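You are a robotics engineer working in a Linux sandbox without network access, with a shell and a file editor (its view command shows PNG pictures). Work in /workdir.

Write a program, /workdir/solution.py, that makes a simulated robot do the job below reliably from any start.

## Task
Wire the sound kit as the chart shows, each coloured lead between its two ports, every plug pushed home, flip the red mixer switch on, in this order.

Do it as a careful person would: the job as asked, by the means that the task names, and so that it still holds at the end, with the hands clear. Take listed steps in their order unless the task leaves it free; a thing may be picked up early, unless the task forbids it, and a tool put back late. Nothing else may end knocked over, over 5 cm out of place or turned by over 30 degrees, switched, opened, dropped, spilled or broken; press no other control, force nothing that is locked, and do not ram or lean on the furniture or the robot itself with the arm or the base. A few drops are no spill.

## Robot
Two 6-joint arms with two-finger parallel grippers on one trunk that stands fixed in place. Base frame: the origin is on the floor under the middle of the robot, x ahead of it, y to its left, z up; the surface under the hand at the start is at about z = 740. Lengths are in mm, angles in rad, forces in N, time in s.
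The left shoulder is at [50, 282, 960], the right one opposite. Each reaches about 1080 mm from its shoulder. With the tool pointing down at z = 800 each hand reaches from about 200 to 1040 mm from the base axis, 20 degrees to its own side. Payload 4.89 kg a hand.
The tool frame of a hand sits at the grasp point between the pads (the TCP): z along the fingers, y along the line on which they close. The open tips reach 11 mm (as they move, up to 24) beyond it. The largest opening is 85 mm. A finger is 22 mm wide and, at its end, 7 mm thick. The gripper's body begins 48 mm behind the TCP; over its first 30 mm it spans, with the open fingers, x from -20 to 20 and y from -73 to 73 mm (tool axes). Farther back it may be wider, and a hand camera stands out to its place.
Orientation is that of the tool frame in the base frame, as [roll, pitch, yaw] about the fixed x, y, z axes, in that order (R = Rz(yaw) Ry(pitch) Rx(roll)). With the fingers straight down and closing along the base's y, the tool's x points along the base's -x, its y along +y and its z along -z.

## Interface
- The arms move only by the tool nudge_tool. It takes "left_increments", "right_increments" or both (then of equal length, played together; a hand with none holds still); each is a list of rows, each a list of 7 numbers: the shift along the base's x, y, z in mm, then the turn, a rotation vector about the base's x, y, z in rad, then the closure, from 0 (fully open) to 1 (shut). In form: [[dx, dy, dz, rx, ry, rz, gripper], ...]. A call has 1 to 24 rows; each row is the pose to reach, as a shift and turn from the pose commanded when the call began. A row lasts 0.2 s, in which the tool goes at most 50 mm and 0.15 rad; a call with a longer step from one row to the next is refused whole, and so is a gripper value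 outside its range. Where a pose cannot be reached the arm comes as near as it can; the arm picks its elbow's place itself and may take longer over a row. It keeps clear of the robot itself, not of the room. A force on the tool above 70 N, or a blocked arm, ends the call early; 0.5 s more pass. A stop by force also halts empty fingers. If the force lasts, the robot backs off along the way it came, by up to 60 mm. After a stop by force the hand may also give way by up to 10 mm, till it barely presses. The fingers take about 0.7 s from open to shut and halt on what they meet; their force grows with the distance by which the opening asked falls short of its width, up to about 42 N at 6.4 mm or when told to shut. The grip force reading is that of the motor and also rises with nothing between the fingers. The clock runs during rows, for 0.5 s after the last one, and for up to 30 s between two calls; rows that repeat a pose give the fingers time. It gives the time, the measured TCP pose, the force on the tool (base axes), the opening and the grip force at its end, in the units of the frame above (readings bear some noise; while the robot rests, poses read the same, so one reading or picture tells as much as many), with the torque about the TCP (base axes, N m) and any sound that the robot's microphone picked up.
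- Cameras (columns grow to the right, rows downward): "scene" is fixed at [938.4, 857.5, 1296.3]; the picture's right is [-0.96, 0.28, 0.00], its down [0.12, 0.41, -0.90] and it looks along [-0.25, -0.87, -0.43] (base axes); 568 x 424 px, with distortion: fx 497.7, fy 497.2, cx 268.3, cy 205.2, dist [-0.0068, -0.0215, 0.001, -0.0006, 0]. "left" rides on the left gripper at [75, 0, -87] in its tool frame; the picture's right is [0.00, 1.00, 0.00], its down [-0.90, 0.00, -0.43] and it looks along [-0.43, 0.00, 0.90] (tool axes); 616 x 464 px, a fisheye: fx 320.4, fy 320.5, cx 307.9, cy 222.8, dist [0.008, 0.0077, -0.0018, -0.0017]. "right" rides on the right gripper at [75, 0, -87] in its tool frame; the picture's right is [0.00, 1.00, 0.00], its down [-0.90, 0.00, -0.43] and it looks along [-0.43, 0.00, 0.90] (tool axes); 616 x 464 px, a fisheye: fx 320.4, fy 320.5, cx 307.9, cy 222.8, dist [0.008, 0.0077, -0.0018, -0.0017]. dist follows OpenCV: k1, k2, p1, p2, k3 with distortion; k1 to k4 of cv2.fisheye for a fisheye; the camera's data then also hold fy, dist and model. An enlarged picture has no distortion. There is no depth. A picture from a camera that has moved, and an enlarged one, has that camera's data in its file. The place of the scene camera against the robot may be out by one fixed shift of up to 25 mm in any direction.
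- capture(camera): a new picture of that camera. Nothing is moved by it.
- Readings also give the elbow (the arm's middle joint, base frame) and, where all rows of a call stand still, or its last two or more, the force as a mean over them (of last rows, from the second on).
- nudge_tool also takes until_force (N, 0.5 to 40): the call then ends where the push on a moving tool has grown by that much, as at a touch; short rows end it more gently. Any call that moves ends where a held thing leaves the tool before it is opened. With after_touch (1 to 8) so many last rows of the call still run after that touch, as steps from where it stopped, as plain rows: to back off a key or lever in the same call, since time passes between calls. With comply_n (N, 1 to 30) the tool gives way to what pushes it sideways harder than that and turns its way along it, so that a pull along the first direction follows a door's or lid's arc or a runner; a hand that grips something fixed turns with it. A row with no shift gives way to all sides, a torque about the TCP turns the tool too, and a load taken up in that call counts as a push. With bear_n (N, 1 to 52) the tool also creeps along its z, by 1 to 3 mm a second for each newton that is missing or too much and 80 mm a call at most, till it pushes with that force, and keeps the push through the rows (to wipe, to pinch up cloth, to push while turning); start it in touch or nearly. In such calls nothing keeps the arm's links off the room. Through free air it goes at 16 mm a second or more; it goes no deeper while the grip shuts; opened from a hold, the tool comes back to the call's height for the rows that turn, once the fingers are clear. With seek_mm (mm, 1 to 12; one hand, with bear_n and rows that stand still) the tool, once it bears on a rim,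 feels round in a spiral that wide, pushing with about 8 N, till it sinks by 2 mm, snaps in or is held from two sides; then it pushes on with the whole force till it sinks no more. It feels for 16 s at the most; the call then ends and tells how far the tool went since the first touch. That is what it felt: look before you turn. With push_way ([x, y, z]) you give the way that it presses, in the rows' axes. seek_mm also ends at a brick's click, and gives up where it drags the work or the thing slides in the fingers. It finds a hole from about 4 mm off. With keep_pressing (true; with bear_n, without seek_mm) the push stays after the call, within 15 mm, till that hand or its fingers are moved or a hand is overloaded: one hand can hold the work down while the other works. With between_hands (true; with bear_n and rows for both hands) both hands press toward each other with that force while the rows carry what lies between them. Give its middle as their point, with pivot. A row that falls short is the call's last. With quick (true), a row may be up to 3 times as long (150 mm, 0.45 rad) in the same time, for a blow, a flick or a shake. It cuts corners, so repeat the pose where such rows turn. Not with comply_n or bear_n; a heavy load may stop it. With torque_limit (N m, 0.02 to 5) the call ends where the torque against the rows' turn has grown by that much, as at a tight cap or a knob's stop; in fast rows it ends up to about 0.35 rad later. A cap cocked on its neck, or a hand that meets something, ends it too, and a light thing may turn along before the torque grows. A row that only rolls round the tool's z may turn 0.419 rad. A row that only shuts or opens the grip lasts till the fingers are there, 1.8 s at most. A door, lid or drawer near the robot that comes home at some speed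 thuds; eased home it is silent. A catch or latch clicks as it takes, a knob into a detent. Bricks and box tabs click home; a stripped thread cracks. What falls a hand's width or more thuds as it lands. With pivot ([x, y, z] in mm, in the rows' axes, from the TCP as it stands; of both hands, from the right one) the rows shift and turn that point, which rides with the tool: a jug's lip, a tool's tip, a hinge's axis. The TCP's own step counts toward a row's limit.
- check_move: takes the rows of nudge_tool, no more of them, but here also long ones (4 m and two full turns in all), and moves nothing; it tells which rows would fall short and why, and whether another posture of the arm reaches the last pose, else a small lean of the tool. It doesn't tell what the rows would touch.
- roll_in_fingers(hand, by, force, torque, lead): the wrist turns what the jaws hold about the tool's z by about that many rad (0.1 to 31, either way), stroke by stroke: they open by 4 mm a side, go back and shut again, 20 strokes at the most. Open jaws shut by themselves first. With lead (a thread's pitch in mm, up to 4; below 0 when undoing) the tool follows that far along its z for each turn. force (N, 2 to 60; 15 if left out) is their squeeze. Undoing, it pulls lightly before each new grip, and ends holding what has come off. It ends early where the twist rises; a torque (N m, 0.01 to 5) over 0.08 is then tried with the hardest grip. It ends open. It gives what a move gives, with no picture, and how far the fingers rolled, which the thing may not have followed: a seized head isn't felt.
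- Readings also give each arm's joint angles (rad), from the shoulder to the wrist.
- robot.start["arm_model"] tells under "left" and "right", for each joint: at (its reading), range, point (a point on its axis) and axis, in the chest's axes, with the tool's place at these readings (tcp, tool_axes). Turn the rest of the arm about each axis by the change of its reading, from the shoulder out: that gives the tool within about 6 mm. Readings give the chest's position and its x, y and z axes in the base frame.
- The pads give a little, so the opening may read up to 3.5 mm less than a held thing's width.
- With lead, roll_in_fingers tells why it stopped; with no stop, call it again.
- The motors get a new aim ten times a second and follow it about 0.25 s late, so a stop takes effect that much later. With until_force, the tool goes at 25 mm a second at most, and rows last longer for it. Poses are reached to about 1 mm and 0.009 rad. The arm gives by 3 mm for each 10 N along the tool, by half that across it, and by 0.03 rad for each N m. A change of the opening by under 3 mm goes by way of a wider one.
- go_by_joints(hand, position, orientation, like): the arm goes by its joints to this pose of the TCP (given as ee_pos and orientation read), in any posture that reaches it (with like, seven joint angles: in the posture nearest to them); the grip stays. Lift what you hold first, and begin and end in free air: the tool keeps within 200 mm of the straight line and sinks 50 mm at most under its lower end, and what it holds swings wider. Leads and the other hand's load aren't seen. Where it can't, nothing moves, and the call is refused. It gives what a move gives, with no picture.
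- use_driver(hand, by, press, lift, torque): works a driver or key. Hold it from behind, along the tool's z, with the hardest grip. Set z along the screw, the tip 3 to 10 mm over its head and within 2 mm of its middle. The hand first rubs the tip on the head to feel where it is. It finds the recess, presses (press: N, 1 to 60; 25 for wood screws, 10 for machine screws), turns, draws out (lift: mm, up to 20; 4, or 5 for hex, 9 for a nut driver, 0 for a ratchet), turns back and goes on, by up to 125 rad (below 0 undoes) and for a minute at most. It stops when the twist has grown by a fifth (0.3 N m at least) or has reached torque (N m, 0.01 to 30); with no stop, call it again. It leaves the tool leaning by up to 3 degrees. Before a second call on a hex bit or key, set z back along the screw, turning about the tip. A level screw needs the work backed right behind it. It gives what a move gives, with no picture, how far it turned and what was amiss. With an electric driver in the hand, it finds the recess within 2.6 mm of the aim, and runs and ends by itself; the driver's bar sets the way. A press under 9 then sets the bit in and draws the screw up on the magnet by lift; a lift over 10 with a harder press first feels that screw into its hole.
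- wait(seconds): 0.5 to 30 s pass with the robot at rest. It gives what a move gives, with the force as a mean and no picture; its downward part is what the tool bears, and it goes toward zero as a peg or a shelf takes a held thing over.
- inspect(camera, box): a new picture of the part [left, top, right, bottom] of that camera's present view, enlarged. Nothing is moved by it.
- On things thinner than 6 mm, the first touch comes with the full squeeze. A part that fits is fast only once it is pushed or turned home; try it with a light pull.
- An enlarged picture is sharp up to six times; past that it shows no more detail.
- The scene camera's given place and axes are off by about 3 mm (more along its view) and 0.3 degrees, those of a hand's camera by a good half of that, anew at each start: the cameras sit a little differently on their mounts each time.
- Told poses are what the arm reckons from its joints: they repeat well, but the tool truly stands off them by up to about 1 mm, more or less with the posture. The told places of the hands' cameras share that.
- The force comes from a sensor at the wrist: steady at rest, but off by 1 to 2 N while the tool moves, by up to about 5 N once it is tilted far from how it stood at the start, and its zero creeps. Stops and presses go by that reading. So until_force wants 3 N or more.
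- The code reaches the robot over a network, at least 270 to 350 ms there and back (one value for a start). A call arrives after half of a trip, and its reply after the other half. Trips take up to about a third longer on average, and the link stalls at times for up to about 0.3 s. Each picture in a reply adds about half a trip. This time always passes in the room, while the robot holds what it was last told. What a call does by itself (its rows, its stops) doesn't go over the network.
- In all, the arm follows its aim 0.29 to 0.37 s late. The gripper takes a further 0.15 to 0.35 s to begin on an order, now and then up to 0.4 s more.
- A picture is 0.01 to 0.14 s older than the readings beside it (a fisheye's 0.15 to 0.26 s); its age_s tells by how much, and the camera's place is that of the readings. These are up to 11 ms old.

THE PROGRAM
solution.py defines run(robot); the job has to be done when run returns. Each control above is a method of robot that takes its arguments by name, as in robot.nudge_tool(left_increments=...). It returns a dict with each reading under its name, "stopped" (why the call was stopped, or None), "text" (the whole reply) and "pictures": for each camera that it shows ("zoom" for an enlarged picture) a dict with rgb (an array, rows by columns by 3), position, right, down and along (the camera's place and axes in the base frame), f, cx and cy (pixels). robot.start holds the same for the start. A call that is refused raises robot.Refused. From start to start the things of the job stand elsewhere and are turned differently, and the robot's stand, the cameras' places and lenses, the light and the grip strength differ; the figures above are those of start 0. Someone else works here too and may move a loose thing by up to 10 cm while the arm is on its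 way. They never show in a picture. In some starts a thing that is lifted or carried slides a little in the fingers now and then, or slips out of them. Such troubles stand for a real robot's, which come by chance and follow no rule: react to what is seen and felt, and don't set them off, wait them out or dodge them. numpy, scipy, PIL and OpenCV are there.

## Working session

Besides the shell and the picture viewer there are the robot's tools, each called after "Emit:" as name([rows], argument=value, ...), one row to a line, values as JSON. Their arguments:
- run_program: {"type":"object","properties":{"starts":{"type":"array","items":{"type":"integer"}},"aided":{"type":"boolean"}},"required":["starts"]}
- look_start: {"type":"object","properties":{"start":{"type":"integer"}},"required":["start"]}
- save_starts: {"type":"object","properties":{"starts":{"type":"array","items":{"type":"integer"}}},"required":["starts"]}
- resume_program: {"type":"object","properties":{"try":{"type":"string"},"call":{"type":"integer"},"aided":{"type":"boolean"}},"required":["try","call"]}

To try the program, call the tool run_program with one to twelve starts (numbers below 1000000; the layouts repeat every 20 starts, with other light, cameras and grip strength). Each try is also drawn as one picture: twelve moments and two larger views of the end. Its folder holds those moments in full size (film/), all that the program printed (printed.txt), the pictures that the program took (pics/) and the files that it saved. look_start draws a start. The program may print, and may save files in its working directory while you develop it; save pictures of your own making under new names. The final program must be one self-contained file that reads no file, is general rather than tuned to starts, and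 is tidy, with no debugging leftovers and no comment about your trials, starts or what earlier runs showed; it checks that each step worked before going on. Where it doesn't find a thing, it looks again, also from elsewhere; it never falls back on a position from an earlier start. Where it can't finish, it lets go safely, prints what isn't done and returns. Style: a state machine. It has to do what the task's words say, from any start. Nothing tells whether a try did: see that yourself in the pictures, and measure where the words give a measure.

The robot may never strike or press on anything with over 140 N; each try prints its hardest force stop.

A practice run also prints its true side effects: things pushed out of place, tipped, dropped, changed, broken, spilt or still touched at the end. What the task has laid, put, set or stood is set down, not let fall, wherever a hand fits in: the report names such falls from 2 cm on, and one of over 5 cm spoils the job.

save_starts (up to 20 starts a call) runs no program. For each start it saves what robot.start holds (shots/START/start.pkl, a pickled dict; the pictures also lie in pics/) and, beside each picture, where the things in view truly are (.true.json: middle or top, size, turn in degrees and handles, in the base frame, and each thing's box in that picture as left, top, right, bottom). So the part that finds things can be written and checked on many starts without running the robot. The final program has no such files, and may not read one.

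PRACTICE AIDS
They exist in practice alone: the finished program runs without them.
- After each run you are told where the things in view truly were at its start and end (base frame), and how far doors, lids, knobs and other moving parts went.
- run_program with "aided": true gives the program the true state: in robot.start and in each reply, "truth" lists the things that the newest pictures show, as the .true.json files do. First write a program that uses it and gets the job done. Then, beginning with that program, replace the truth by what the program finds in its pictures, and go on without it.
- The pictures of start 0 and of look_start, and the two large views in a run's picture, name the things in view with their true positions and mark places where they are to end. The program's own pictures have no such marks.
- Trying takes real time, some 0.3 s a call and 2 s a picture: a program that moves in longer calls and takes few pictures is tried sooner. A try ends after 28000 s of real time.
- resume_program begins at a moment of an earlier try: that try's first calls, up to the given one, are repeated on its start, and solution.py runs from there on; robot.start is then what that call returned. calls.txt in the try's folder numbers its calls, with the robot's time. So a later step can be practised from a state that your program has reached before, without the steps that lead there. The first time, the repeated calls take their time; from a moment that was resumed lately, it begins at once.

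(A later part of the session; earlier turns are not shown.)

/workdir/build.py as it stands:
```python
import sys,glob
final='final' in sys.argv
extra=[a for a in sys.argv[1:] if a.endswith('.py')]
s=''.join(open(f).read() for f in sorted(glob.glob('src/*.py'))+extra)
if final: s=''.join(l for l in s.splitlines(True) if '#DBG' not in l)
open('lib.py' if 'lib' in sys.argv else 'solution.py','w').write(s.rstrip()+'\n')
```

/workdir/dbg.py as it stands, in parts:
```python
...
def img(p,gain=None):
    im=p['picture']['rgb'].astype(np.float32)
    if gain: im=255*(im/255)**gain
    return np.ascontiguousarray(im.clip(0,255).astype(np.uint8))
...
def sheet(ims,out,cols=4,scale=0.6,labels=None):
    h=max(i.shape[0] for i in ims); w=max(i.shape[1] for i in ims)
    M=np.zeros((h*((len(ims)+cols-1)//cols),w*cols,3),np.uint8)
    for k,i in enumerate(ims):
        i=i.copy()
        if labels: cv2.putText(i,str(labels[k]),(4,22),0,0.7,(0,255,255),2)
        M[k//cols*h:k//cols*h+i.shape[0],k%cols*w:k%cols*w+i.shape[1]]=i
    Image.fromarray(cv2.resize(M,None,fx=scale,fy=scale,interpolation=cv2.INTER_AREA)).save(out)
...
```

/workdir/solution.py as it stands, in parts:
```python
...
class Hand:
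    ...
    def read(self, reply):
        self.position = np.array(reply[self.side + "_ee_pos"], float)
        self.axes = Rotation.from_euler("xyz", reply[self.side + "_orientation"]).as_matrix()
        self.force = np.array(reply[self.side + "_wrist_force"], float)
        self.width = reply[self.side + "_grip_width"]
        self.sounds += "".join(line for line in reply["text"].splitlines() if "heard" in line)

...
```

View /workdir/tmp/m.png

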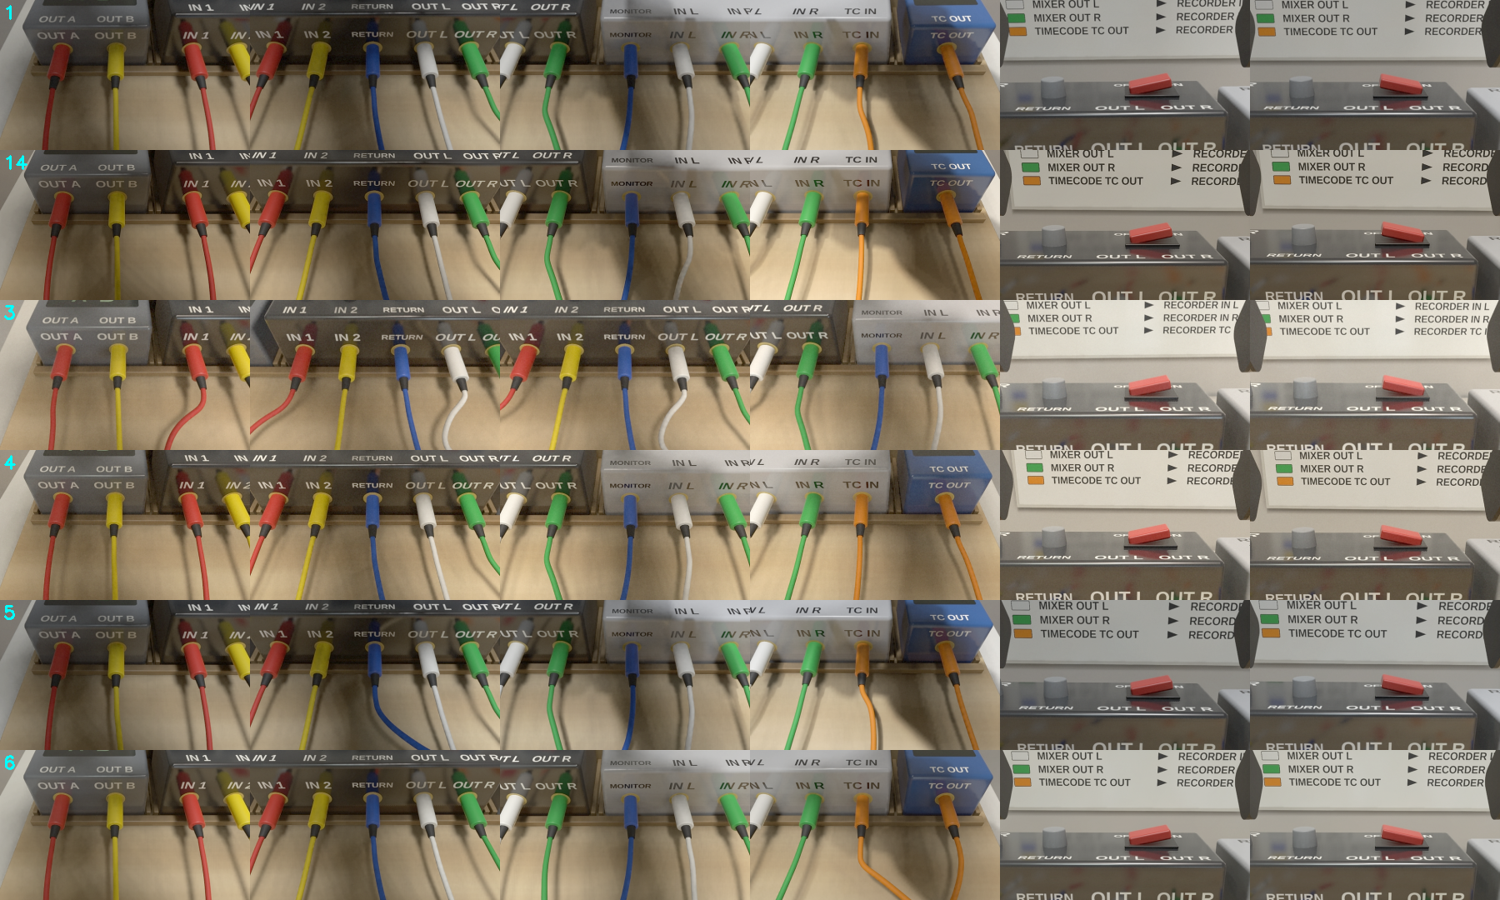

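```bash
cd /workdir && cmp solution.py tmp/final_v6.py && awk 'length>100' solution.py | wc -l; grep -n -i "DBG\|pickle\|log(\|open(\|truth\|trial\|earlier run" solution.py; grep -n "#" solution.py | cut -c1-130; sed -n '/^# -* the job/,/def tell/p' solution.py; sed -n '/def grasp(self)/,/def pull_aside/p;/def push_home/,/def check_plug/p' solution.py; grep -h "gap #.*orange" runs/022_start3/log.txt | tail -2
```

```text
0
16:BOARD_Z = 749.0                 # first guess only: the ports give the true height
18:# The kit: radio, mixer, recorder and timecode box, with their ports from left to right.
24:# A plug is a black boot, a coloured body and a metal pin.
29:# Shares of red, green and blue, on the scale where the board's wood is grey.
34:# How far a tint has to be from white, and from wood, to count as that colour.
80:# ---------------------------------------------------------------- pictures
146:    # Sheen moves a colour toward the white of the lamps or toward the board's wood.
162:# ---------------------------------------------------------------- the kit
271:    # Mount shift and turn, kit shift and turn, each device's play, each view's arm error.
350:# ---------------------------------------------------------------- plugs and leads
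399:    # A patch that is far larger than a plug, or runs out of the picture, is the table or a wall.
612:# ---------------------------------------------------------------- the hand
703:# ---------------------------------------------------------------- the job
705:TILT = 20.0                     # lean of the fingers, which keeps the gripper off the devices
706:GRIP_BACK = 26.0                # from a plug's front back to the TCP
708:HELD_TILTS = 5.0, 35.0          # leans of the fingers with which a plug can go in
709:MOST_PULL = 10.0                # N on a lead; much more would drag the kit along
710:HOME_PUSH, MOST_PUSH = 14.5, 22.0   # N on a plug: well over its friction; all that the kit stands
711:HOME_GAP = 1.3                  # the most that a plug which is home seems to stand off the face
750:    # ------------------------------------------------------------ helpers
835:    # ------------------------------------------------------------ states: the kit
902:    # ------------------------------------------------------------ states: one plug
924:        # The plug on the side of the ports leads; if that snagged, the other one does.
967:            # Something lies beside the body, so take the plug by its boot.
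1095:    # ------------------------------------------------------------ states: the end
# ---------------------------------------------------------------- the job

TILT = 20.0                     # lean of the fingers, which keeps the gripper off the devices
GRIP_BACK = 26.0                # from a plug's front back to the TCP
CARRY_HEIGHT, SAFE_HEIGHT = 54.0, 130.0
HELD_TILTS = 5.0, 35.0          # leans of the fingers with which a plug can go in
MOST_PULL = 10.0                # N on a lead; much more would drag the kit along
HOME_PUSH, MOST_PUSH = 14.5, 22.0   # N on a plug: well over its friction; all that the kit stands
HOME_GAP = 1.3                  # the most that a plug which is home seems to stand off the face
PARKED = np.array([330.0, -480.0, 1120.0])
LOOKOUTS = np.array([[500.0, 50.0, 1180.0], [700.0, 200.0, 1150.0], [600.0, -100.0, 1150.0]])


class GiveUp(Exception):
    pass


class Job:
    """The state machine: each state does one step, checks it and gives the next state."""

    def __init__(self, robot):
        self.robot, self.hand, self.tries = robot, Hand(robot, "left"), collections.Counter()
        self.overviews = [View(picture) for picture in robot.start["pictures"].values()]
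        self.kit = self.ports = self.wiring = None
        self.places, self.order, self.false_plugs = {}, [], []
        self.port = self.plug = self.survey = self.clutter = self.held = None
        self.home, self.snapped, self.checked, self.switched_on = set(), set(), set(), False

    def run(self):
        state, ending = self.park_right_hand, False
        while state:
            try:
                state = state()
            except (GiveUp, ValueError, self.robot.Refused) as trouble:
                print("Stopped:", trouble)
                state, ending = None if ending else self.finish, True
        self.tell()

    def tell(self):
    def grasp(self):
        """Come down where no other lead is in the way, slide along to the body and grip it."""
        hand, plug = self.hand, self.plug
        point, axes = self.grasp_pose(plug, TILT)
        over_devices = self.kit.local(point + axes @ hand.camera.origin)[1] > -45
        if over_devices or not hand.can_reach(point, axes):
            point, axes = self.grasp_pose(plug, 0)
        least_slide = (0, 0, 21, 42)[self.tries["retakes"] % 4]
        slide, opening = plan_landing(plug, self.clutter, point, axes, least_slide)
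        ahead, lift = level_axes(plug.way)[1], 4 * UP
        landing = point - slide * ahead + lift
        hand.move((self.above(landing, 102), axes), landing - 50 * axes[:, 2], opening=opening)
        if not hand.move(landing, point + lift, point, step=5, until_force=8):
            # Something lies beside the body, so take the plug by its boot.
            boot = point - 24 * ahead
            hand.move(hand.aim + lift, boot + lift, boot, step=5, until_force=8)
        if not self.take_hold():
            return self.lay_down if hand.is_empty() else self.pull_aside
        crowded = slide or crowding(self.clutter, point, axes, opening)
        return self.pull_aside if crowded and lead_caught(*self.look_at_grip()) else self.carry

    def pull_aside(self):
    def push_home(self):
        """Push till the plug has snapped in, and on from there till it bears on the face."""
        hand, into = self.hand, self.kit.axes[1]
        if self.holds_body():
            hand.move(hand.aim + into * max(self.plug.pin - self.pin_depth() + 3, 0), step=3,
                      until_force=20)
        for _ in range(8):
            push = -hand.force @ into
            if push > (HOME_PUSH if "snap" in hand.sounds else MOST_PUSH) or not self.holds_body():
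                break
            hand.move(hand.aim + 1.5 * into, rest=1)
        if "snap" in hand.sounds:
            self.snapped.add(self.port)
            self.tries["retakes"] = 0
        elif self.holds_body() and self.port not in self.snapped:
            return self.lay_down
        hand.move(hand.aim + into * ((hand.position - hand.aim) @ into + 1), rest=1)
        self.let_go()
        return self.check_plug

    def check_plug(self):
  gap #144 orange 0.0 share 0.88 ring [0.1 2.  0. ]
  gap #144 orange -0.2 share 0.75 ring [-0.3  1.6  0. ]
```

```bash
cd /workdir && python3 - <<'EOF'
p='src/f_job.py'; s=open(p).read()
a='HOME_PUSH, MOST_PUSH = 14.5, 22.0   # N on a plug: well over its friction; all that the kit stands\n'
assert a in s
s=s.replace(a,'''HOME_PUSH = 14.5                # N on a plug, well over its friction in the port
MOST_PUSH = 22.0                # N on a plug; much more would shift the kit
''')
open(p,'w').write(s)
EOF
python3 build.py final && python3 -c "import ast;ast.parse(open('solution.py').read())" && cp solution.py tmp/final_v6.py && md5sum solution.py
```

```text
fd096e32cc20724a3552924686c40df6  solution.py
```

Emit:
run_program(starts=[31337,48202,77763,105518,233345,390011,412708,567894,640000,758129,871156,999983])

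```text
start 31337: the program ran to its end; ended at 782 s after 347 calls; force stops 0; side effects: none; picture: runs/023_start31337/film.png
truly, at the start (base frame, mm): red lead middle [687.0, 146.0, 752.0]; red plug middle [785.0, 82.0, 756.0], turned -136.0 degrees; red plug middle [747.0, 45.0, 756.0], turned -136.0 degrees; yellow lead middle [848.0, 301.0, 752.0]; yellow plug middle [946.0, 237.0, 756.0], turned -136.0 degrees; yellow plug middle [909.0, 201.0, 756.0], turned -136.0 degrees; blue lead middle [526.0, -10.0, 752.0]; blue plug middle [618.0, -68.0, 755.0], turned -136.0 degrees; blue plug middle [581.0, -104.0, 755.0], turned -136.0 degrees; white lead middle [768.0, 223.0, 752.0]; white plug middle [865.0, 159.0, 756.0], turned -136.0 degrees; white plug middle [828.0, 123.0, 756.0], turned -136.0 degrees; green lead middle [446.0, -88.0, 752.0]; green plug middle [543.0, -152.0, 756.0], turned -136.0 degrees; green plug middle [506.0, -188.0, 756.0], turned -136.0 degrees; orange lead middle [607.0, 67.0, 752.0]
truly, at the end (base frame, mm): red lead middle [865.0, 221.0, 767.0]; red plug middle [985.0, 182.0, 781.0], turned -136.0 degrees; red plug middle [899.0, 98.0, 781.0], turned -136.0 degrees; yellow lead middle [833.0, 189.0, 765.0]; yellow plug middle [949.0, 147.0, 781.0], turned -136.0 degrees; yellow plug middle [869.0, 69.0, 781.0], turned -136.0 degrees; blue lead middle [702.0, 58.0, 766.0]; blue plug middle [828.0, 41.0, 781.0], turned -136.0 degrees; blue plug middle [716.0, -67.0, 781.0], turned -136.0 degrees; white lead middle [671.0, 28.0, 764.0]; white plug middle [799.0, 2.0, 781.0], turned -136.0 degrees; white plug middle [688.0, -105.0, 781.0], turned -136.0 degrees; green lead middle [631.0, -11.0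, 768.0]; green plug middle [769.0, -27.0, 781.0], turned -136.0 degrees; green plug middle [655.0, -137.0, 781.0], turned -136.0 degrees; orange lead middle [515.0, -117.0, 765.0]
All plugs are home and the mixer is on.

start 48202: the program ran to its end; ended at 923 s after 428 calls; force stops 0; side effects: none; picture: runs/023_start48202/film.png
truly, at the start (base frame, mm): red lead middle [676.0, 145.0, 752.0]; red plug middle [770.0, 77.0, 756.0], turned -139.0 degrees; red plug middle [731.0, 43.0, 756.0], turned -139.0 degrees; yellow lead middle [845.0, 293.0, 752.0]; yellow plug middle [939.0, 224.0, 756.0], turned -139.0 degrees; yellow plug middle [900.0, 190.0, 756.0], turned -139.0 degrees; blue lead middle [507.0, -2.0, 752.0]; blue plug middle [596.0, -65.0, 755.0], turned -139.0 degrees; blue plug middle [557.0, -99.0, 755.0], turned -139.0 degrees; white lead middle [761.0, 219.0, 752.0]; white plug middle [855.0, 150.0, 756.0], turned -139.0 degrees; white plug middle [816.0, 116.0, 756.0], turned -139.0 degrees; green lead middle [423.0, -76.0, 752.0]; green plug middle [517.0, -144.0, 756.0], turned -139.0 degrees; green plug middle [478.0, -178.0, 756.0], turned -139.0 degrees; orange lead middle [592.0, 72.0, 752.0]
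truly, at the end (base frame, mm): red lead middle [856.0, 211.0, 767.0]; red plug middle [974.0, 166.0, 781.0], turned -139.0 degrees; red plug middle [884.0, 88.0, 781.0], turned -139.0 degrees; yellow lead middle [822.0, 182.0, 765.0]; yellow plug middle [936.0, 134.0, 781.0], turned -139.0 degrees; yellow plug middle [852.0, 60.0, 781.0], turned -139.0 degrees; blue lead middle [686.0, 59.0, 766.0]; blue plug middle [811.0, 34.0, 781.0], turned -139.0 degrees; blue plug middle [693.0, -68.0, 781.0], turned -139.0 degrees; white lead middle [653.0, 29.0, 764.0]; white plug middle [780.0, -3.0, 781.0], turned -139.0 degrees; white plug middle [664.0, -105.0, 781.0], turned -139.0 degrees; green lead middle [612.0, -8.0, 768.0]; green plug middle [748.0, -31.0, 781.0], turned -139.0 degrees; green plug middle [629.0, -135.0, 781.0], turned -139.0 degrees; orange lead middle [490.0, -107.0, 766.0]
All plugs are home and the mixer is on.

start 77763: the program ran to its end; ended at 786 s after 338 calls; force stops 0; side effects: none; picture: runs/023_start77763/film.png
truly, at the start (base frame, mm): red lead middle [722.0, 254.0, 752.0]; red plug middle [817.0, 186.0, 756.0], turned -138.0 degrees; red plug middle [778.0, 151.0, 756.0], turned -138.0 degrees; yellow lead middle [889.0, 402.0, 752.0]; yellow plug middle [984.0, 335.0, 756.0], turned -138.0 degrees; yellow plug middle [946.0, 300.0, 756.0], turned -138.0 degrees; blue lead middle [555.0, 105.0, 752.0]; blue plug middle [645.0, 43.0, 755.0], turned -138.0 degrees; blue plug middle [606.0, 8.0, 755.0], turned -138.0 degrees; white lead middle [806.0, 328.0, 752.0]; white plug middle [901.0, 260.0, 756.0], turned -138.0 degrees; white plug middle [862.0, 226.0, 756.0], turned -138.0 degrees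; green lead middle [472.0, 30.0, 752.0]; green plug middle [566.0, -38.0, 756.0], turned -138.0 degrees; green plug middle [528.0, -72.0, 756.0], turned -138.0 degrees; orange lead middle [639.0, 179.0, 752.0]
truly, at the end (base frame, mm): red lead middle [903.0, 322.0, 767.0]; red plug middle [1021.0, 278.0, 781.0], turned -138.0 degrees; red plug middle [932.0, 198.0, 781.0], turned -138.0 degrees; yellow lead middle [869.0, 292.0, 765.0]; yellow plug middle [984.0, 245.0, 781.0], turned -138.0 degrees; yellow plug middle [900.0, 170.0, 781.0], turned -138.0 degrees; blue lead middle [734.0, 167.0, 766.0]; blue plug middle [859.0, 144.0, 781.0], turned -138.0 degrees; blue plug middle [743.0, 41.0, 781.0], turned -139.0 degrees; white lead middle [701.0, 137.0, 764.0]; white plug middle [829.0, 107.0, 781.0], turned -138.0 degrees; white plug middle [714.0, 4.0, 781.0], turned -138.0 degrees; green lead middle [660.0, 99.0, 769.0]; green plug middle [797.0, 79.0, 781.0], turned -138.0 degrees; green plug middle [679.0, -27.0, 781.0], turned -138.0 degrees; orange lead middle [540.0, -1.0, 765.0]
All plugs are home and the mixer is on.

start 105518: the program ran to its end; ended at 760 s after 338 calls; force stops 0; side effects: none; picture: runs/023_start105518/film.png
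truly, at the start (base frame, mm): red lead middle [696.0, 150.0, 752.0]; red plug middle [786.0, 75.0, 756.0], turned -142.0 degrees; red plug middle [745.0, 44.0, 756.0], turned -142.0 degrees; yellow lead middle [873.0, 286.0, 752.0]; yellow plug middle [963.0, 212.0, 756.0], turned -142.0 degrees; yellow plug middle [922.0, 180.0, 756.0], turned -142.0 degrees; blue lead middle [518.0, 13.0, 752.0]; blue plug middle [603.0, -55.0, 755.0], turned -142.0 degrees; blue plug middle [562.0, -87.0, 755.0], turned -142.0 degrees; white lead middle [785.0, 218.0, 752.0]; white plug middle [874.0, 143.0, 756.0], turned -142.0 degrees; white plug middle [833.0, 112.0, 756.0], turned -142.0 degrees; green lead middle [430.0, -56.0, 752.0]; green plug middle [519.0, -130.0, 756.0], turned -142.0 degrees; green plug middle [478.0, -161.0, 756.0], turned -142.0 degrees; orange lead middle [607.0, 81.0, 752.0]
truly, at the end (base frame, mm): red lead middle [881.0, 204.0, 767.0]; red plug middle [996.0, 152.0, 781.0], turned -142.0 degrees; red plug middle [900.0, 79.0, 781.0], turned -143.0 degrees; yellow lead middle [845.0, 177.0, 765.0]; yellow plug middle [956.0, 122.0, 781.0], turned -142.0 degrees; yellow plug middle [867.0, 53.0, 781.0], turned -143.0 degrees; blue lead middle [701.0, 62.0, 766.0]; blue plug middle [824.0, 30.0, 781.0], turned -142.0 degrees; blue plug middle [701.0, -65.0, 781.0], turned -143.0 degrees; white lead middle [666.0, 35.0, 764.0]; white plug middle [791.0, -5.0, 781.0], turned -142.0 degrees; white plug middle [669.0, -99.0, 781.0], turned -143.0 degrees; green lead middle [623.0, 0.0, 768.0]; green plug middle [758.0, -31.0, 781.0], turned -142.0 degrees; green plug middle [632.0, -127.0, 781.0], turned -142.0 degrees; orange lead middle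 [494.0, -92.0, 765.0]
All plugs are home and the mixer is on.

start 233345: the program ran to its end; ended at 748 s after 336 calls; force stops 0; side effects: none; picture: runs/023_start233345/film.png
truly, at the start (base frame, mm): red lead middle [648.0, 178.0, 752.0]; red plug middle [747.0, 116.0, 756.0], turned -134.0 degrees; red plug middle [711.0, 79.0, 756.0], turned -134.0 degrees; yellow lead middle [805.0, 338.0, 752.0]; yellow plug middle [904.0, 277.0, 756.0], turned -134.0 degrees; yellow plug middle [868.0, 240.0, 756.0], turned -134.0 degrees; blue lead middle [491.0, 17.0, 752.0]; blue plug middle [585.0, -38.0, 755.0], turned -134.0 degrees; blue plug middle [549.0, -75.0, 755.0], turned -134.0 degrees; white lead middle [727.0, 257.0, 752.0]; white plug middle [826.0, 197.0, 756.0], turned -134.0 degrees; white plug middle [789.0, 159.0, 756.0], turned -134.0 degrees; green lead middle [414.0, -63.0, 752.0]; green plug middle [513.0, -124.0, 756.0], turned -134.0 degrees; green plug middle [476.0, -161.0, 756.0], turned -134.0 degrees; orange lead middle [570.0, 97.0, 752.0]
truly, at the end (base frame, mm): red lead middle [824.0, 258.0, 767.0]; red plug middle [945.0, 223.0, 781.0], turned -134.0 degrees; red plug middle [861.0, 137.0, 781.0], turned -134.0 degrees; yellow lead middle [792.0, 226.0, 765.0]; yellow plug middle [910.0, 187.0, 781.0], turned -134.0 degrees; yellow plug middle [831.0, 107.0, 781.0], turned -134.0 degrees; blue lead middle [666.0, 92.0, 766.0]; blue plug middle [792.0, 78.0, 781.0], turned -134.0 degrees; blue plug middle [683.0, -34.0, 781.0], turned -135.0 degrees; white lead middle [635.0, 60.0, 764.0]; white plug middle [764.0, 38.0, 781.0], turned -134.0 degrees; white plug middle [657.0, -72.0, 781.0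], turned -134.0 degrees; green lead middle [597.0, 20.0, 768.0]; green plug middle [735.0, 8.0, 781.0], turned -134.0 degrees; green plug middle [625.0, -105.0, 781.0], turned -134.0 degrees; orange lead middle [483.0, -89.0, 765.0]
All plugs are home and the mixer is on.

start 390011: the program ran to its end; ended at 733 s after 325 calls; force stops 0; side effects: none; picture: runs/023_start390011/film.png
truly, at the start (base frame, mm): red lead middle [700.0, 139.0, 752.0]; red plug middle [794.0, 70.0, 756.0], turned -139.0 degrees; red plug middle [755.0, 36.0, 756.0], turned -139.0 degrees; yellow lead middle [870.0, 285.0, 752.0]; yellow plug middle [964.0, 216.0, 756.0], turned -139.0 degrees; yellow plug middle [924.0, 182.0, 756.0], turned -139.0 degrees; blue lead middle [530.0, -7.0, 752.0]; blue plug middle [619.0, -70.0, 755.0], turned -139.0 degrees; blue plug middle [579.0, -104.0, 755.0], turned -139.0 degrees; white lead middle [785.0, 212.0, 752.0]; white plug middle [879.0, 143.0, 756.0], turned -139.0 degrees; white plug middle [839.0, 109.0, 756.0], turned -139.0 degrees; green lead middle [446.0, -80.0, 752.0]; green plug middle [539.0, -149.0, 756.0], turned -139.0 degrees; green plug middle [500.0, -183.0, 756.0], turned -139.0 degrees; orange lead middle [615.0, 66.0, 752.0]
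truly, at the end (base frame, mm): red lead middle [882.0, 205.0, 767.0]; red plug middle [1000.0, 159.0, 781.0], turned -139.0 degrees; red plug middle [908.0, 81.0, 781.0], turned -139.0 degrees; yellow lead middle [848.0, 176.0, 765.0]; yellow plug middle [962.0, 127.0, 781.0], turned -139.0 degrees; yellow plug middle [876.0, 53.0, 781.0], turned -139.0 degrees; blue lead middle [710.0, 53.0, 767.0]; blue plug middle [835.0, 28.0, 781.0], turned -139.0 degrees; blue plug middle [717.0, -74.0, 781.0], turned -139.0 degrees; white lead middle [677.0, 24.0, 764.0]; white plug middle [804.0, -9.0, 781.0], turned -139.0 degrees; white plug middle [687.0, -110.0, 781.0], turned -140.0 degrees; green lead middle [635.0, -13.0, 768.0]; green plug middle [772.0, -37.0, 781.0], turned -139.0 degrees; green plug middle [652.0, -140.0, 781.0], turned -140.0 degrees; orange lead middle [515.0, -109.0, 765.0]
All plugs are home and the mixer is on.

start 412708: the program ran to its end; ended at 745 s after 327 calls; force stops 0; side effects: none; picture: runs/023_start412708/film.png
truly, at the start (base frame, mm): red lead middle [648.0, 167.0, 752.0]; red plug middle [752.0, 113.0, 756.0], turned -130.0 degrees; red plug middle [718.0, 74.0, 756.0], turned -130.0 degrees; yellow lead middle [793.0, 338.0, 752.0]; yellow plug middle [897.0, 284.0, 756.0], turned -130.0 degrees; yellow plug middle [863.0, 245.0, 756.0], turned -130.0 degrees; blue lead middle [504.0, -4.0, 752.0]; blue plug middle [601.0, -52.0, 755.0], turned -130.0 degrees; blue plug middle [568.0, -92.0, 755.0], turned -130.0 degrees; white lead middle [721.0, 252.0, 752.0]; white plug middle [824.0, 199.0, 756.0], turned -130.0 degrees; white plug middle [791.0, 159.0, 756.0], turned -130.0 degrees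; green lead middle [432.0, -90.0, 752.0]; green plug middle [535.0, -143.0, 756.0], turned -130.0 degrees; green plug middle [501.0, -183.0, 756.0], turned -130.0 degrees; orange lead middle [576.0, 82.0, 752.0]
truly, at the end (base frame, mm): red lead middle [817.0, 260.0, 767.0]; red plug middle [940.0, 233.0, 781.0], turned -130.0 degrees; red plug middle [863.0, 141.0, 781.0], turned -130.0 degrees; yellow lead middle [788.0, 225.0, 765.0]; yellow plug middle [908.0, 195.0, 781.0], turned -130.0 degrees; yellow plug middle [835.0, 109.0, 781.0], turned -130.0 degrees; blue lead middle [671.0, 83.0, 767.0]; blue plug middle [798.0, 78.0, 781.0], turned -130.0 degrees; blue plug middle [697.0, -42.0, 781.0], turned -130.0 degrees; white lead middle [643.0, 48.0, 764.0]; white plug middle [773.0, 36.0, 781.0], turned -130.0 degrees; white plug middle [674.0, -82.0, 781.0], turned -130.0 degrees; green lead middle [607.0, 5.0, 768.0]; green plug middle [746.0, 4.0, 781.0], turned -130.0 degrees; green plug middle [644.0, -117.0, 781.0], turned -130.0 degrees; orange lead middle [502.0, -112.0, 765.0]
All plugs are home and the mixer is on.

start 567894: the program ran to its end; ended at 744 s after 332 calls; force stops 0; side effects: none; picture: runs/023_start567894/film.png
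truly, at the start (base frame, mm): red lead middle [701.0, 258.0, 752.0]; red plug middle [802.0, 200.0, 756.0], turned -132.0 degrees; red plug middle [767.0, 162.0, 756.0], turned -132.0 degrees; yellow lead middle [852.0, 423.0, 752.0]; yellow plug middle [953.0, 366.0, 756.0], turned -132.0 degrees; yellow plug middle [918.0, 327.0, 756.0], turned -132.0 degrees; blue lead middle [549.0, 93.0, 752.0]; blue plug middle [645.0, 40.0, 755.0], turned -132.0 degrees; blue plug middle [610.0, 2.0, 755.0], turned -132.0 degrees; white lead middle [776.0, 340.0, 752.0]; white plug middle [877.0, 283.0, 756.0], turned -132.0 degrees; white plug middle [842.0, 245.0, 756.0], turned -132.0 degrees; green lead middle [474.0, 9.0, 752.0]; green plug middle [575.0, -48.0, 756.0], turned -132.0 degrees; green plug middle [540.0, -86.0, 756.0], turned -132.0 degrees; orange lead middle [625.0, 175.0, 752.0]
truly, at the end (base frame, mm): red lead middle [873.0, 344.0, 767.0]; red plug middle [995.0, 313.0, 781.0], turned -132.0 degrees; red plug middle [914.0, 224.0, 781.0], turned -132.0 degrees; yellow lead middle [843.0, 311.0, 765.0]; yellow plug middle [961.0, 276.0, 781.0], turned -132.0 degrees; yellow plug middle [886.0, 193.0, 781.0], turned -132.0 degrees; blue lead middle [721.0, 173.0, 766.0]; blue plug middle [847.0, 163.0, 781.0], turned -132.0 degrees; blue plug middle [742.0, 48.0, 781.0], turned -133.0 degrees; white lead middle [691.0, 140.0, 764.0]; white plug middle [821.0, 122.0, 781.0], turned -132.0 degrees; white plug middle [717.0, 8.0, 781.0], turned -133.0 degrees; green lead middle [654.0, 99.0, 769.0]; green plug middle [793.0, 91.0, 781.0], turned -132.0 degrees; green plug middle [686.0, -25.0, 781.0], turned -133.0 degrees; orange lead middle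 [543.0, -17.0, 764.0]
All plugs are home and the mixer is on.

start 640000: the program ran to its end; ended at 773 s after 341 calls; force stops 0; side effects: none; picture: runs/023_start640000/film.png
truly, at the start (base frame, mm): red lead middle [701.0, 147.0, 752.0]; red plug middle [796.0, 80.0, 756.0], turned -138.0 degrees; red plug middle [757.0, 45.0, 756.0], turned -138.0 degrees; yellow lead middle [867.0, 297.0, 752.0]; yellow plug middle [962.0, 229.0, 756.0], turned -138.0 degrees; yellow plug middle [924.0, 195.0, 756.0], turned -138.0 degrees; blue lead middle [534.0, -2.0, 752.0]; blue plug middle [624.0, -64.0, 755.0], turned -138.0 degrees; blue plug middle [585.0, -99.0, 755.0], turned -138.0 degrees; white lead middle [784.0, 222.0, 752.0]; white plug middle [879.0, 155.0, 756.0], turned -138.0 degrees; white plug middle [841.0, 120.0, 756.0], turned -138.0 degrees; green lead middle [451.0, -78.0, 752.0]; green plug middle [546.0, -145.0, 756.0], turned -138.0 degrees; green plug middle [507.0, -179.0, 756.0], turned -138.0 degrees; orange lead middle [617.0, 72.0, 752.0]
truly, at the end (base frame, mm): red lead middle [880.0, 216.0, 766.0]; red plug middle [999.0, 173.0, 781.0], turned -138.0 degrees; red plug middle [909.0, 92.0, 781.0], turned -138.0 degrees; yellow lead middle [847.0, 185.0, 765.0]; yellow plug middle [962.0, 139.0, 781.0], turned -138.0 degrees; yellow plug middle [878.0, 64.0, 781.0], turned -138.0 degrees; blue lead middle [712.0, 60.0, 766.0]; blue plug middle [837.0, 38.0, 781.0], turned -138.0 degrees; blue plug middle [721.0, -66.0, 781.0], turned -138.0 degrees; white lead middle [679.0, 30.0, 764.0]; white plug middle [807.0, 0.0, 781.0], turned -138.0 degrees; white plug middle [692.0, -103.0, 781.0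], turned -138.0 degrees; green lead middle [639.0, -7.0, 768.0]; green plug middle [776.0, -28.0, 781.0], turned -138.0 degrees; green plug middle [658.0, -134.0, 781.0], turned -138.0 degrees; orange lead middle [518.0, -108.0, 765.0]
All plugs are home and the mixer is on.

start 758129: the program ran to its end; ended at 753 s after 331 calls; force stops 0; side effects: none; picture: runs/023_start758129/film.png
truly, at the start (base frame, mm): red lead middle [686.0, 209.0, 752.0]; red plug middle [781.0, 142.0, 756.0], turned -138.0 degrees; red plug middle [743.0, 107.0, 756.0], turned -138.0 degrees; yellow lead middle [852.0, 359.0, 752.0]; yellow plug middle [947.0, 293.0, 756.0], turned -138.0 degrees; yellow plug middle [909.0, 258.0, 756.0], turned -138.0 degrees; blue lead middle [520.0, 58.0, 752.0]; blue plug middle [610.0, -3.0, 755.0], turned -138.0 degrees; blue plug middle [572.0, -38.0, 755.0], turned -138.0 degrees; white lead middle [769.0, 284.0, 752.0]; white plug middle [864.0, 217.0, 756.0], turned -138.0 degrees; white plug middle [826.0, 183.0, 756.0], turned -138.0 degrees; green lead middle [437.0, -17.0, 752.0]; green plug middle [533.0, -84.0, 756.0], turned -138.0 degrees; green plug middle [494.0, -119.0, 756.0], turned -138.0 degrees; orange lead middle [603.0, 133.0, 752.0]
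truly, at the end (base frame, mm): red lead middle [865.0, 278.0, 766.0]; red plug middle [984.0, 236.0, 781.0], turned -138.0 degrees; red plug middle [895.0, 155.0, 781.0], turned -138.0 degrees; yellow lead middle [832.0, 248.0, 765.0]; yellow plug middle [947.0, 202.0, 781.0], turned -138.0 degrees; yellow plug middle [864.0, 127.0, 781.0], turned -138.0 degrees; blue lead middle [698.0, 122.0, 766.0]; blue plug middle [823.0, 100.0, 781.0], turned -138.0 degrees; blue plug middle [708.0, -4.0, 781.0], turned -138.0 degrees; white lead middle [665.0, 91.0, 764.0]; white plug middle [793.0, 62.0, 781.0], turned -138.0 degrees; white plug middle [679.0, -41.0, 781.0], turned -138.0 degrees; green lead middle [624.0, 53.0, 768.0]; green plug middle [762.0, 34.0, 781.0], turned -138.0 degrees; green plug middle [645.0, -72.0, 781.0], turned -138.0 degrees; orange lead middle [503.0, -50.0, 764.0]
All plugs are home and the mixer is on.

start 871156: the program ran to its end; ended at 769 s after 343 calls; force stops 0; side effects: none; picture: runs/023_start871156/film.png
truly, at the start (base frame, mm): red lead middle [701.0, 217.0, 752.0]; red plug middle [798.0, 152.0, 756.0], turned -136.0 degrees; red plug middle [760.0, 116.0, 756.0], turned -136.0 degrees; yellow lead middle [863.0, 371.0, 752.0]; yellow plug middle [960.0, 306.0, 756.0], turned -136.0 degrees; yellow plug middle [922.0, 271.0, 756.0], turned -136.0 degrees; blue lead middle [538.0, 62.0, 752.0]; blue plug middle [630.0, 3.0, 755.0], turned -136.0 degrees; blue plug middle [592.0, -33.0, 755.0], turned -136.0 degrees; white lead middle [782.0, 293.0, 752.0]; white plug middle [879.0, 229.0, 756.0], turned -136.0 degrees; white plug middle [841.0, 193.0, 756.0], turned -136.0 degrees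; green lead middle [458.0, -16.0, 752.0]; green plug middle [554.0, -80.0, 756.0], turned -136.0 degrees; green plug middle [517.0, -116.0, 756.0], turned -136.0 degrees; orange lead middle [620.0, 139.0, 752.0]
truly, at the end (base frame, mm): red lead middle [879.0, 291.0, 767.0]; red plug middle [999.0, 251.0, 781.0], turned -136.0 degrees; red plug middle [912.0, 168.0, 781.0], turned -136.0 degrees; yellow lead middle [847.0, 260.0, 765.0]; yellow plug middle [963.0, 217.0, 781.0], turned -136.0 degrees; yellow plug middle [881.0, 139.0, 781.0], turned -136.0 degrees; blue lead middle [715.0, 130.0, 766.0]; blue plug middle [841.0, 112.0, 781.0], turned -136.0 degrees; blue plug middle [728.0, 4.0, 781.0], turned -137.0 degrees; white lead middle [684.0, 99.0, 764.0]; white plug middle [812.0, 73.0, 781.0], turned -136.0 degrees; white plug middle [700.0, -33.0, 781.0], turned -137.0 degrees; green lead middle [644.0, 60.0, 768.0]; green plug middle [782.0, 44.0, 781.0], turned -136.0 degrees; green plug middle [667.0, -65.0, 781.0], turned -137.0 degrees; orange lead middle [526.0, -44.0, 765.0]
All plugs are home and the mixer is on.

start 999983: the program ran to its end; ended at 739 s after 329 calls; force stops 0; side effects: none; picture: runs/023_start999983/film.png
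truly, at the start (base frame, mm): red lead middle [722.0, 254.0, 752.0]; red plug middle [817.0, 186.0, 756.0], turned -138.0 degrees; red plug middle [778.0, 151.0, 756.0], turned -138.0 degrees; yellow lead middle [889.0, 402.0, 752.0]; yellow plug middle [984.0, 335.0, 756.0], turned -138.0 degrees; yellow plug middle [946.0, 300.0, 756.0], turned -138.0 degrees; blue lead middle [555.0, 105.0, 752.0]; blue plug middle [645.0, 43.0, 755.0], turned -138.0 degrees; blue plug middle [606.0, 8.0, 755.0], turned -138.0 degrees; white lead middle [806.0, 328.0, 752.0]; white plug middle [901.0, 260.0, 756.0], turned -138.0 degrees; white plug middle [862.0, 226.0, 756.0], turned -138.0 degrees; green lead middle [472.0, 30.0, 752.0]; green plug middle [566.0, -38.0, 756.0], turned -138.0 degrees; green plug middle [528.0, -72.0, 756.0], turned -138.0 degrees; orange lead middle [639.0, 179.0, 752.0]
truly, at the end (base frame, mm): red lead middle [902.0, 322.0, 767.0]; red plug middle [1020.0, 278.0, 781.0], turned -138.0 degrees; red plug middle [931.0, 198.0, 781.0], turned -138.0 degrees; yellow lead middle [868.0, 291.0, 765.0]; yellow plug middle [983.0, 245.0, 781.0], turned -138.0 degrees; yellow plug middle [899.0, 170.0, 781.0], turned -138.0 degrees; blue lead middle [733.0, 167.0, 766.0]; blue plug middle [858.0, 144.0, 781.0], turned -138.0 degrees; blue plug middle [742.0, 40.0, 781.0], turned -138.0 degrees; white lead middle [701.0, 137.0, 764.0]; white plug middle [828.0, 106.0, 781.0], turned -138.0 degrees; white plug middle [713.0, 4.0, 781.0], turned -138.0 degrees; green lead middle [659.0, 99.0, 768.0]; green plug middle [796.0, 78.0, 781.0], turned -138.0 degrees; green plug middle [678.0, -27.0, 781.0], turned -138.0 degrees; orange lead middle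 [538.0, -2.0, 765.0]
All plugs are home and the mixer is on.
```

```bash
cd /workdir; ls runs/023_start48202 runs/023_start48202/pics | head -30; for r in runs/023_*; do echo -n "$r $(ls $r/pics/*.png $r/pics/*.jpg 2>/dev/null | wc -l); "; done; echo; ls runs/023_start48202/pics | grep -v json | tr '\n' ' '; echo; awk '{printf "%s ", ($4=="nudge_tool"?"n":$4=="inspect"?"I":$4=="capture"?"\n"$1"@"$2" C":"k")}' runs/023_start48202/calls.txt
```

```text
runs/023_start48202:
calls.txt
film
film.png
pics
printed.txt
solution.py

runs/023_start48202/pics:
000_left.json
000_left.png
000_right.json
000_right.png
000_scene.json
000_scene.png
004_left.json
004_left.png
005_left.json
005_left.png
007_zoom.json
007_zoom.png
010_zoom.json
010_zoom.png
012_zoom.json
012_zoom.png
015_zoom.json
015_zoom.png
017_zoom.json
017_zoom.png
020_zoom.json
runs/023_start105518 93; runs/023_start233345 93; runs/023_start31337 95; runs/023_start390011 93; runs/023_start412708 94; runs/023_start48202 123; runs/023_start567894 93; runs/023_start640000 95; runs/023_start758129 93; runs/023_start77763 93; runs/023_start871156 93; runs/023_start999983 94; 
000_left.png 000_right.png 000_scene.png 004_left.png 005_left.png 007_zoom.png 010_zoom.png 012_zoom.png 015_zoom.png 017_zoom.png 020_zoom.png 022_zoom.png 025_left.png 027_zoom.png 030_zoom.png 032_zoom.png 041_zoom.png 049_left.png 051_left.png 054_zoom.png 056_zoom.png 059_zoom.png 065_zoom.png 074_left.png 077_left.png 079_zoom.png 082_zoom.png 084_zoom.png 090_zoom.png 099_left.png 101_left.png 104_zoom.png 106_zoom.png 108_zoom.png 114_zoom.png 122_left.png 124_left.png 127_zoom.png 129_zoom.png 132_zoom.png 137_zoom.png 145_left.png 148_left.png 150_zoom.png 152_zoom.png 154_zoom.png 162_zoom.png 172_zoom.png 175_left.png 177_zoom.png 180_zoom.png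 182_zoom.png 189_zoom.png 199_zoom.png 201_left.png 203_zoom.png 205_zoom.png 207_zoom.png 215_zoom.png 226_zoom.png 228_left.png 230_zoom.png 232_zoom.png 234_zoom.png 241_zoom.png 251_zoom.png 253_left.png 255_zoom.png 257_zoom.png 259_zoom.png 266_zoom.png 277_zoom.png 280_left.png 282_zoom.png 284_zoom.png 286_zoom.png 293_zoom.png 304_zoom.png 306_left.png 308_zoom.png 310_zoom.png 312_zoom.png 319_zoom.png 330_zoom.png 332_left.png 334_zoom.png 337_zoom.png 339_zoom.png 345_zoom.png 356_zoom.png 359_left.png 361_zoom.png 363_zoom.png 365_zoom.png 372_zoom.png 381_zoom.png 384_left.png 386_zoom.png 388_zoom.png 390_zoom.png 397_zoom.png 406_zoom.png 408_left.png 411_zoom.png 413_zoom.png 415_zoom.png 421_zoom.png 432_zoom.png 434_left.png 436_zoom.png 438_zoom.png 440_zoom.png 445_zoom.png 448_zoom.png 458_zoom.png 461_zoom.png 463_zoom.png 465_zoom.png 467_zoom.png 469_zoom.png 471_zoom.png 477_zoom.png 479_zoom.png 
n n 
3@7.0 C 
4@7.7 C n I n I n I n I n I n I n I n 
20@37.6 C n I n I n I k n n n n I n n n n n 
38@81.0 C n 
40@84.5 C n I n I n I k n n n I n n n n n n 
58@117.9 C n 
60@121.5 C n I n I n I k n n n I n n n n n n 
78@155.5 C n 
80@159.1 C n I n I n I k n n n I n n n n n n 
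98@194.2 C n 
100@197.8 C n I n I n I k n n n I n n n n n n 
118@232.2 C n 
120@235.8 C n I n I n I k n n n n I n n n n n n n n I n n 
144@287.3 C n I n I n I k n n n n I n n n n n n n n I n 
167@342.2 C n I n I n I k n n n n I n n n n n n n n n I n 
191@401.5 C n I n I n I k n n n n I n n n n n n n n I n 
214@452.9 C n I n I n I k n n n n I n n n n n n n n n I n n 
239@506.2 C n I n I n I k n n n n I n n n n n n n n n I n 
263@555.0 C n I n I n I k n n n n I n n n n n n n n n n I n 
288@612.3 C n I n I n I k n n n n I n n n n n n n n n I n n 
313@667.9 C n I n I n I k n n n n I n n n n n n n n I n n 
337@723.4 C n I n I n I k n n n n I n n n n n n n n I n 
360@774.5 C n I n I n I k n n n n I n n n n n n n n n I n 
384@832.0 C n I n I n I k n n n I n I n n n n n n n n n I n n I n I n I n I n I n I n n n n I n I n 
```

```bash
cd /workdir && cat > tmp/pics.py <<'EOF'
import sys,glob; sys.path.insert(0,'/workdir')
from dbg import *
run=sys.argv[1]; ims=[]
for k in sys.argv[4:]:
    f=glob.glob(f'/workdir/runs/{run}/pics/{int(k):03d}_*.png')[0]
    ims.append(img(dict(picture=dict(rgb=np.array(Image.open(f).convert('RGB')))),0.7))
sheet(ims,'/workdir/tmp/m.png',int(sys.argv[2]),float(sys.argv[3]),sys.argv[4:])
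EOF
python3 tmp/pics.py 023_start48202 4 0.55 25 32 41 51 59 65 84 90 114 137 154 162; sed -n 26,60p runs/023_start48202/calls.txt | tr '\n' ';'
```

```text
26 47.5 s inspect;27 48.4 s check_move;28 50.2 s nudge_tool;29 54.1 s nudge_tool;30 56.4 s nudge_tool;31 69.2 s nudge_tool;32 69.5 s inspect;33 72.1 s nudge_tool;34 74.5 s nudge_tool;35 76.3 s nudge_tool;36 77.7 s nudge_tool;37 80.6 s nudge_tool;38 81.0 s capture;39 84.2 s nudge_tool;40 84.5 s capture;41 88.9 s nudge_tool;42 89.2 s inspect;43 91.7 s nudge_tool;44 92.0 s inspect;45 94.3 s nudge_tool;46 94.6 s inspect;47 95.5 s check_move;48 97.2 s nudge_tool;49 101.3 s nudge_tool;50 104.1 s nudge_tool;51 104.4 s inspect;52 107.5 s nudge_tool;53 109.3 s nudge_tool;54 111.6 s nudge_tool;55 113.3 s nudge_tool;56 114.6 s nudge_tool;57 117.5 s nudge_tool;58 117.9 s capture;59 121.2 s nudge_tool;60 121.5 s capture;
```

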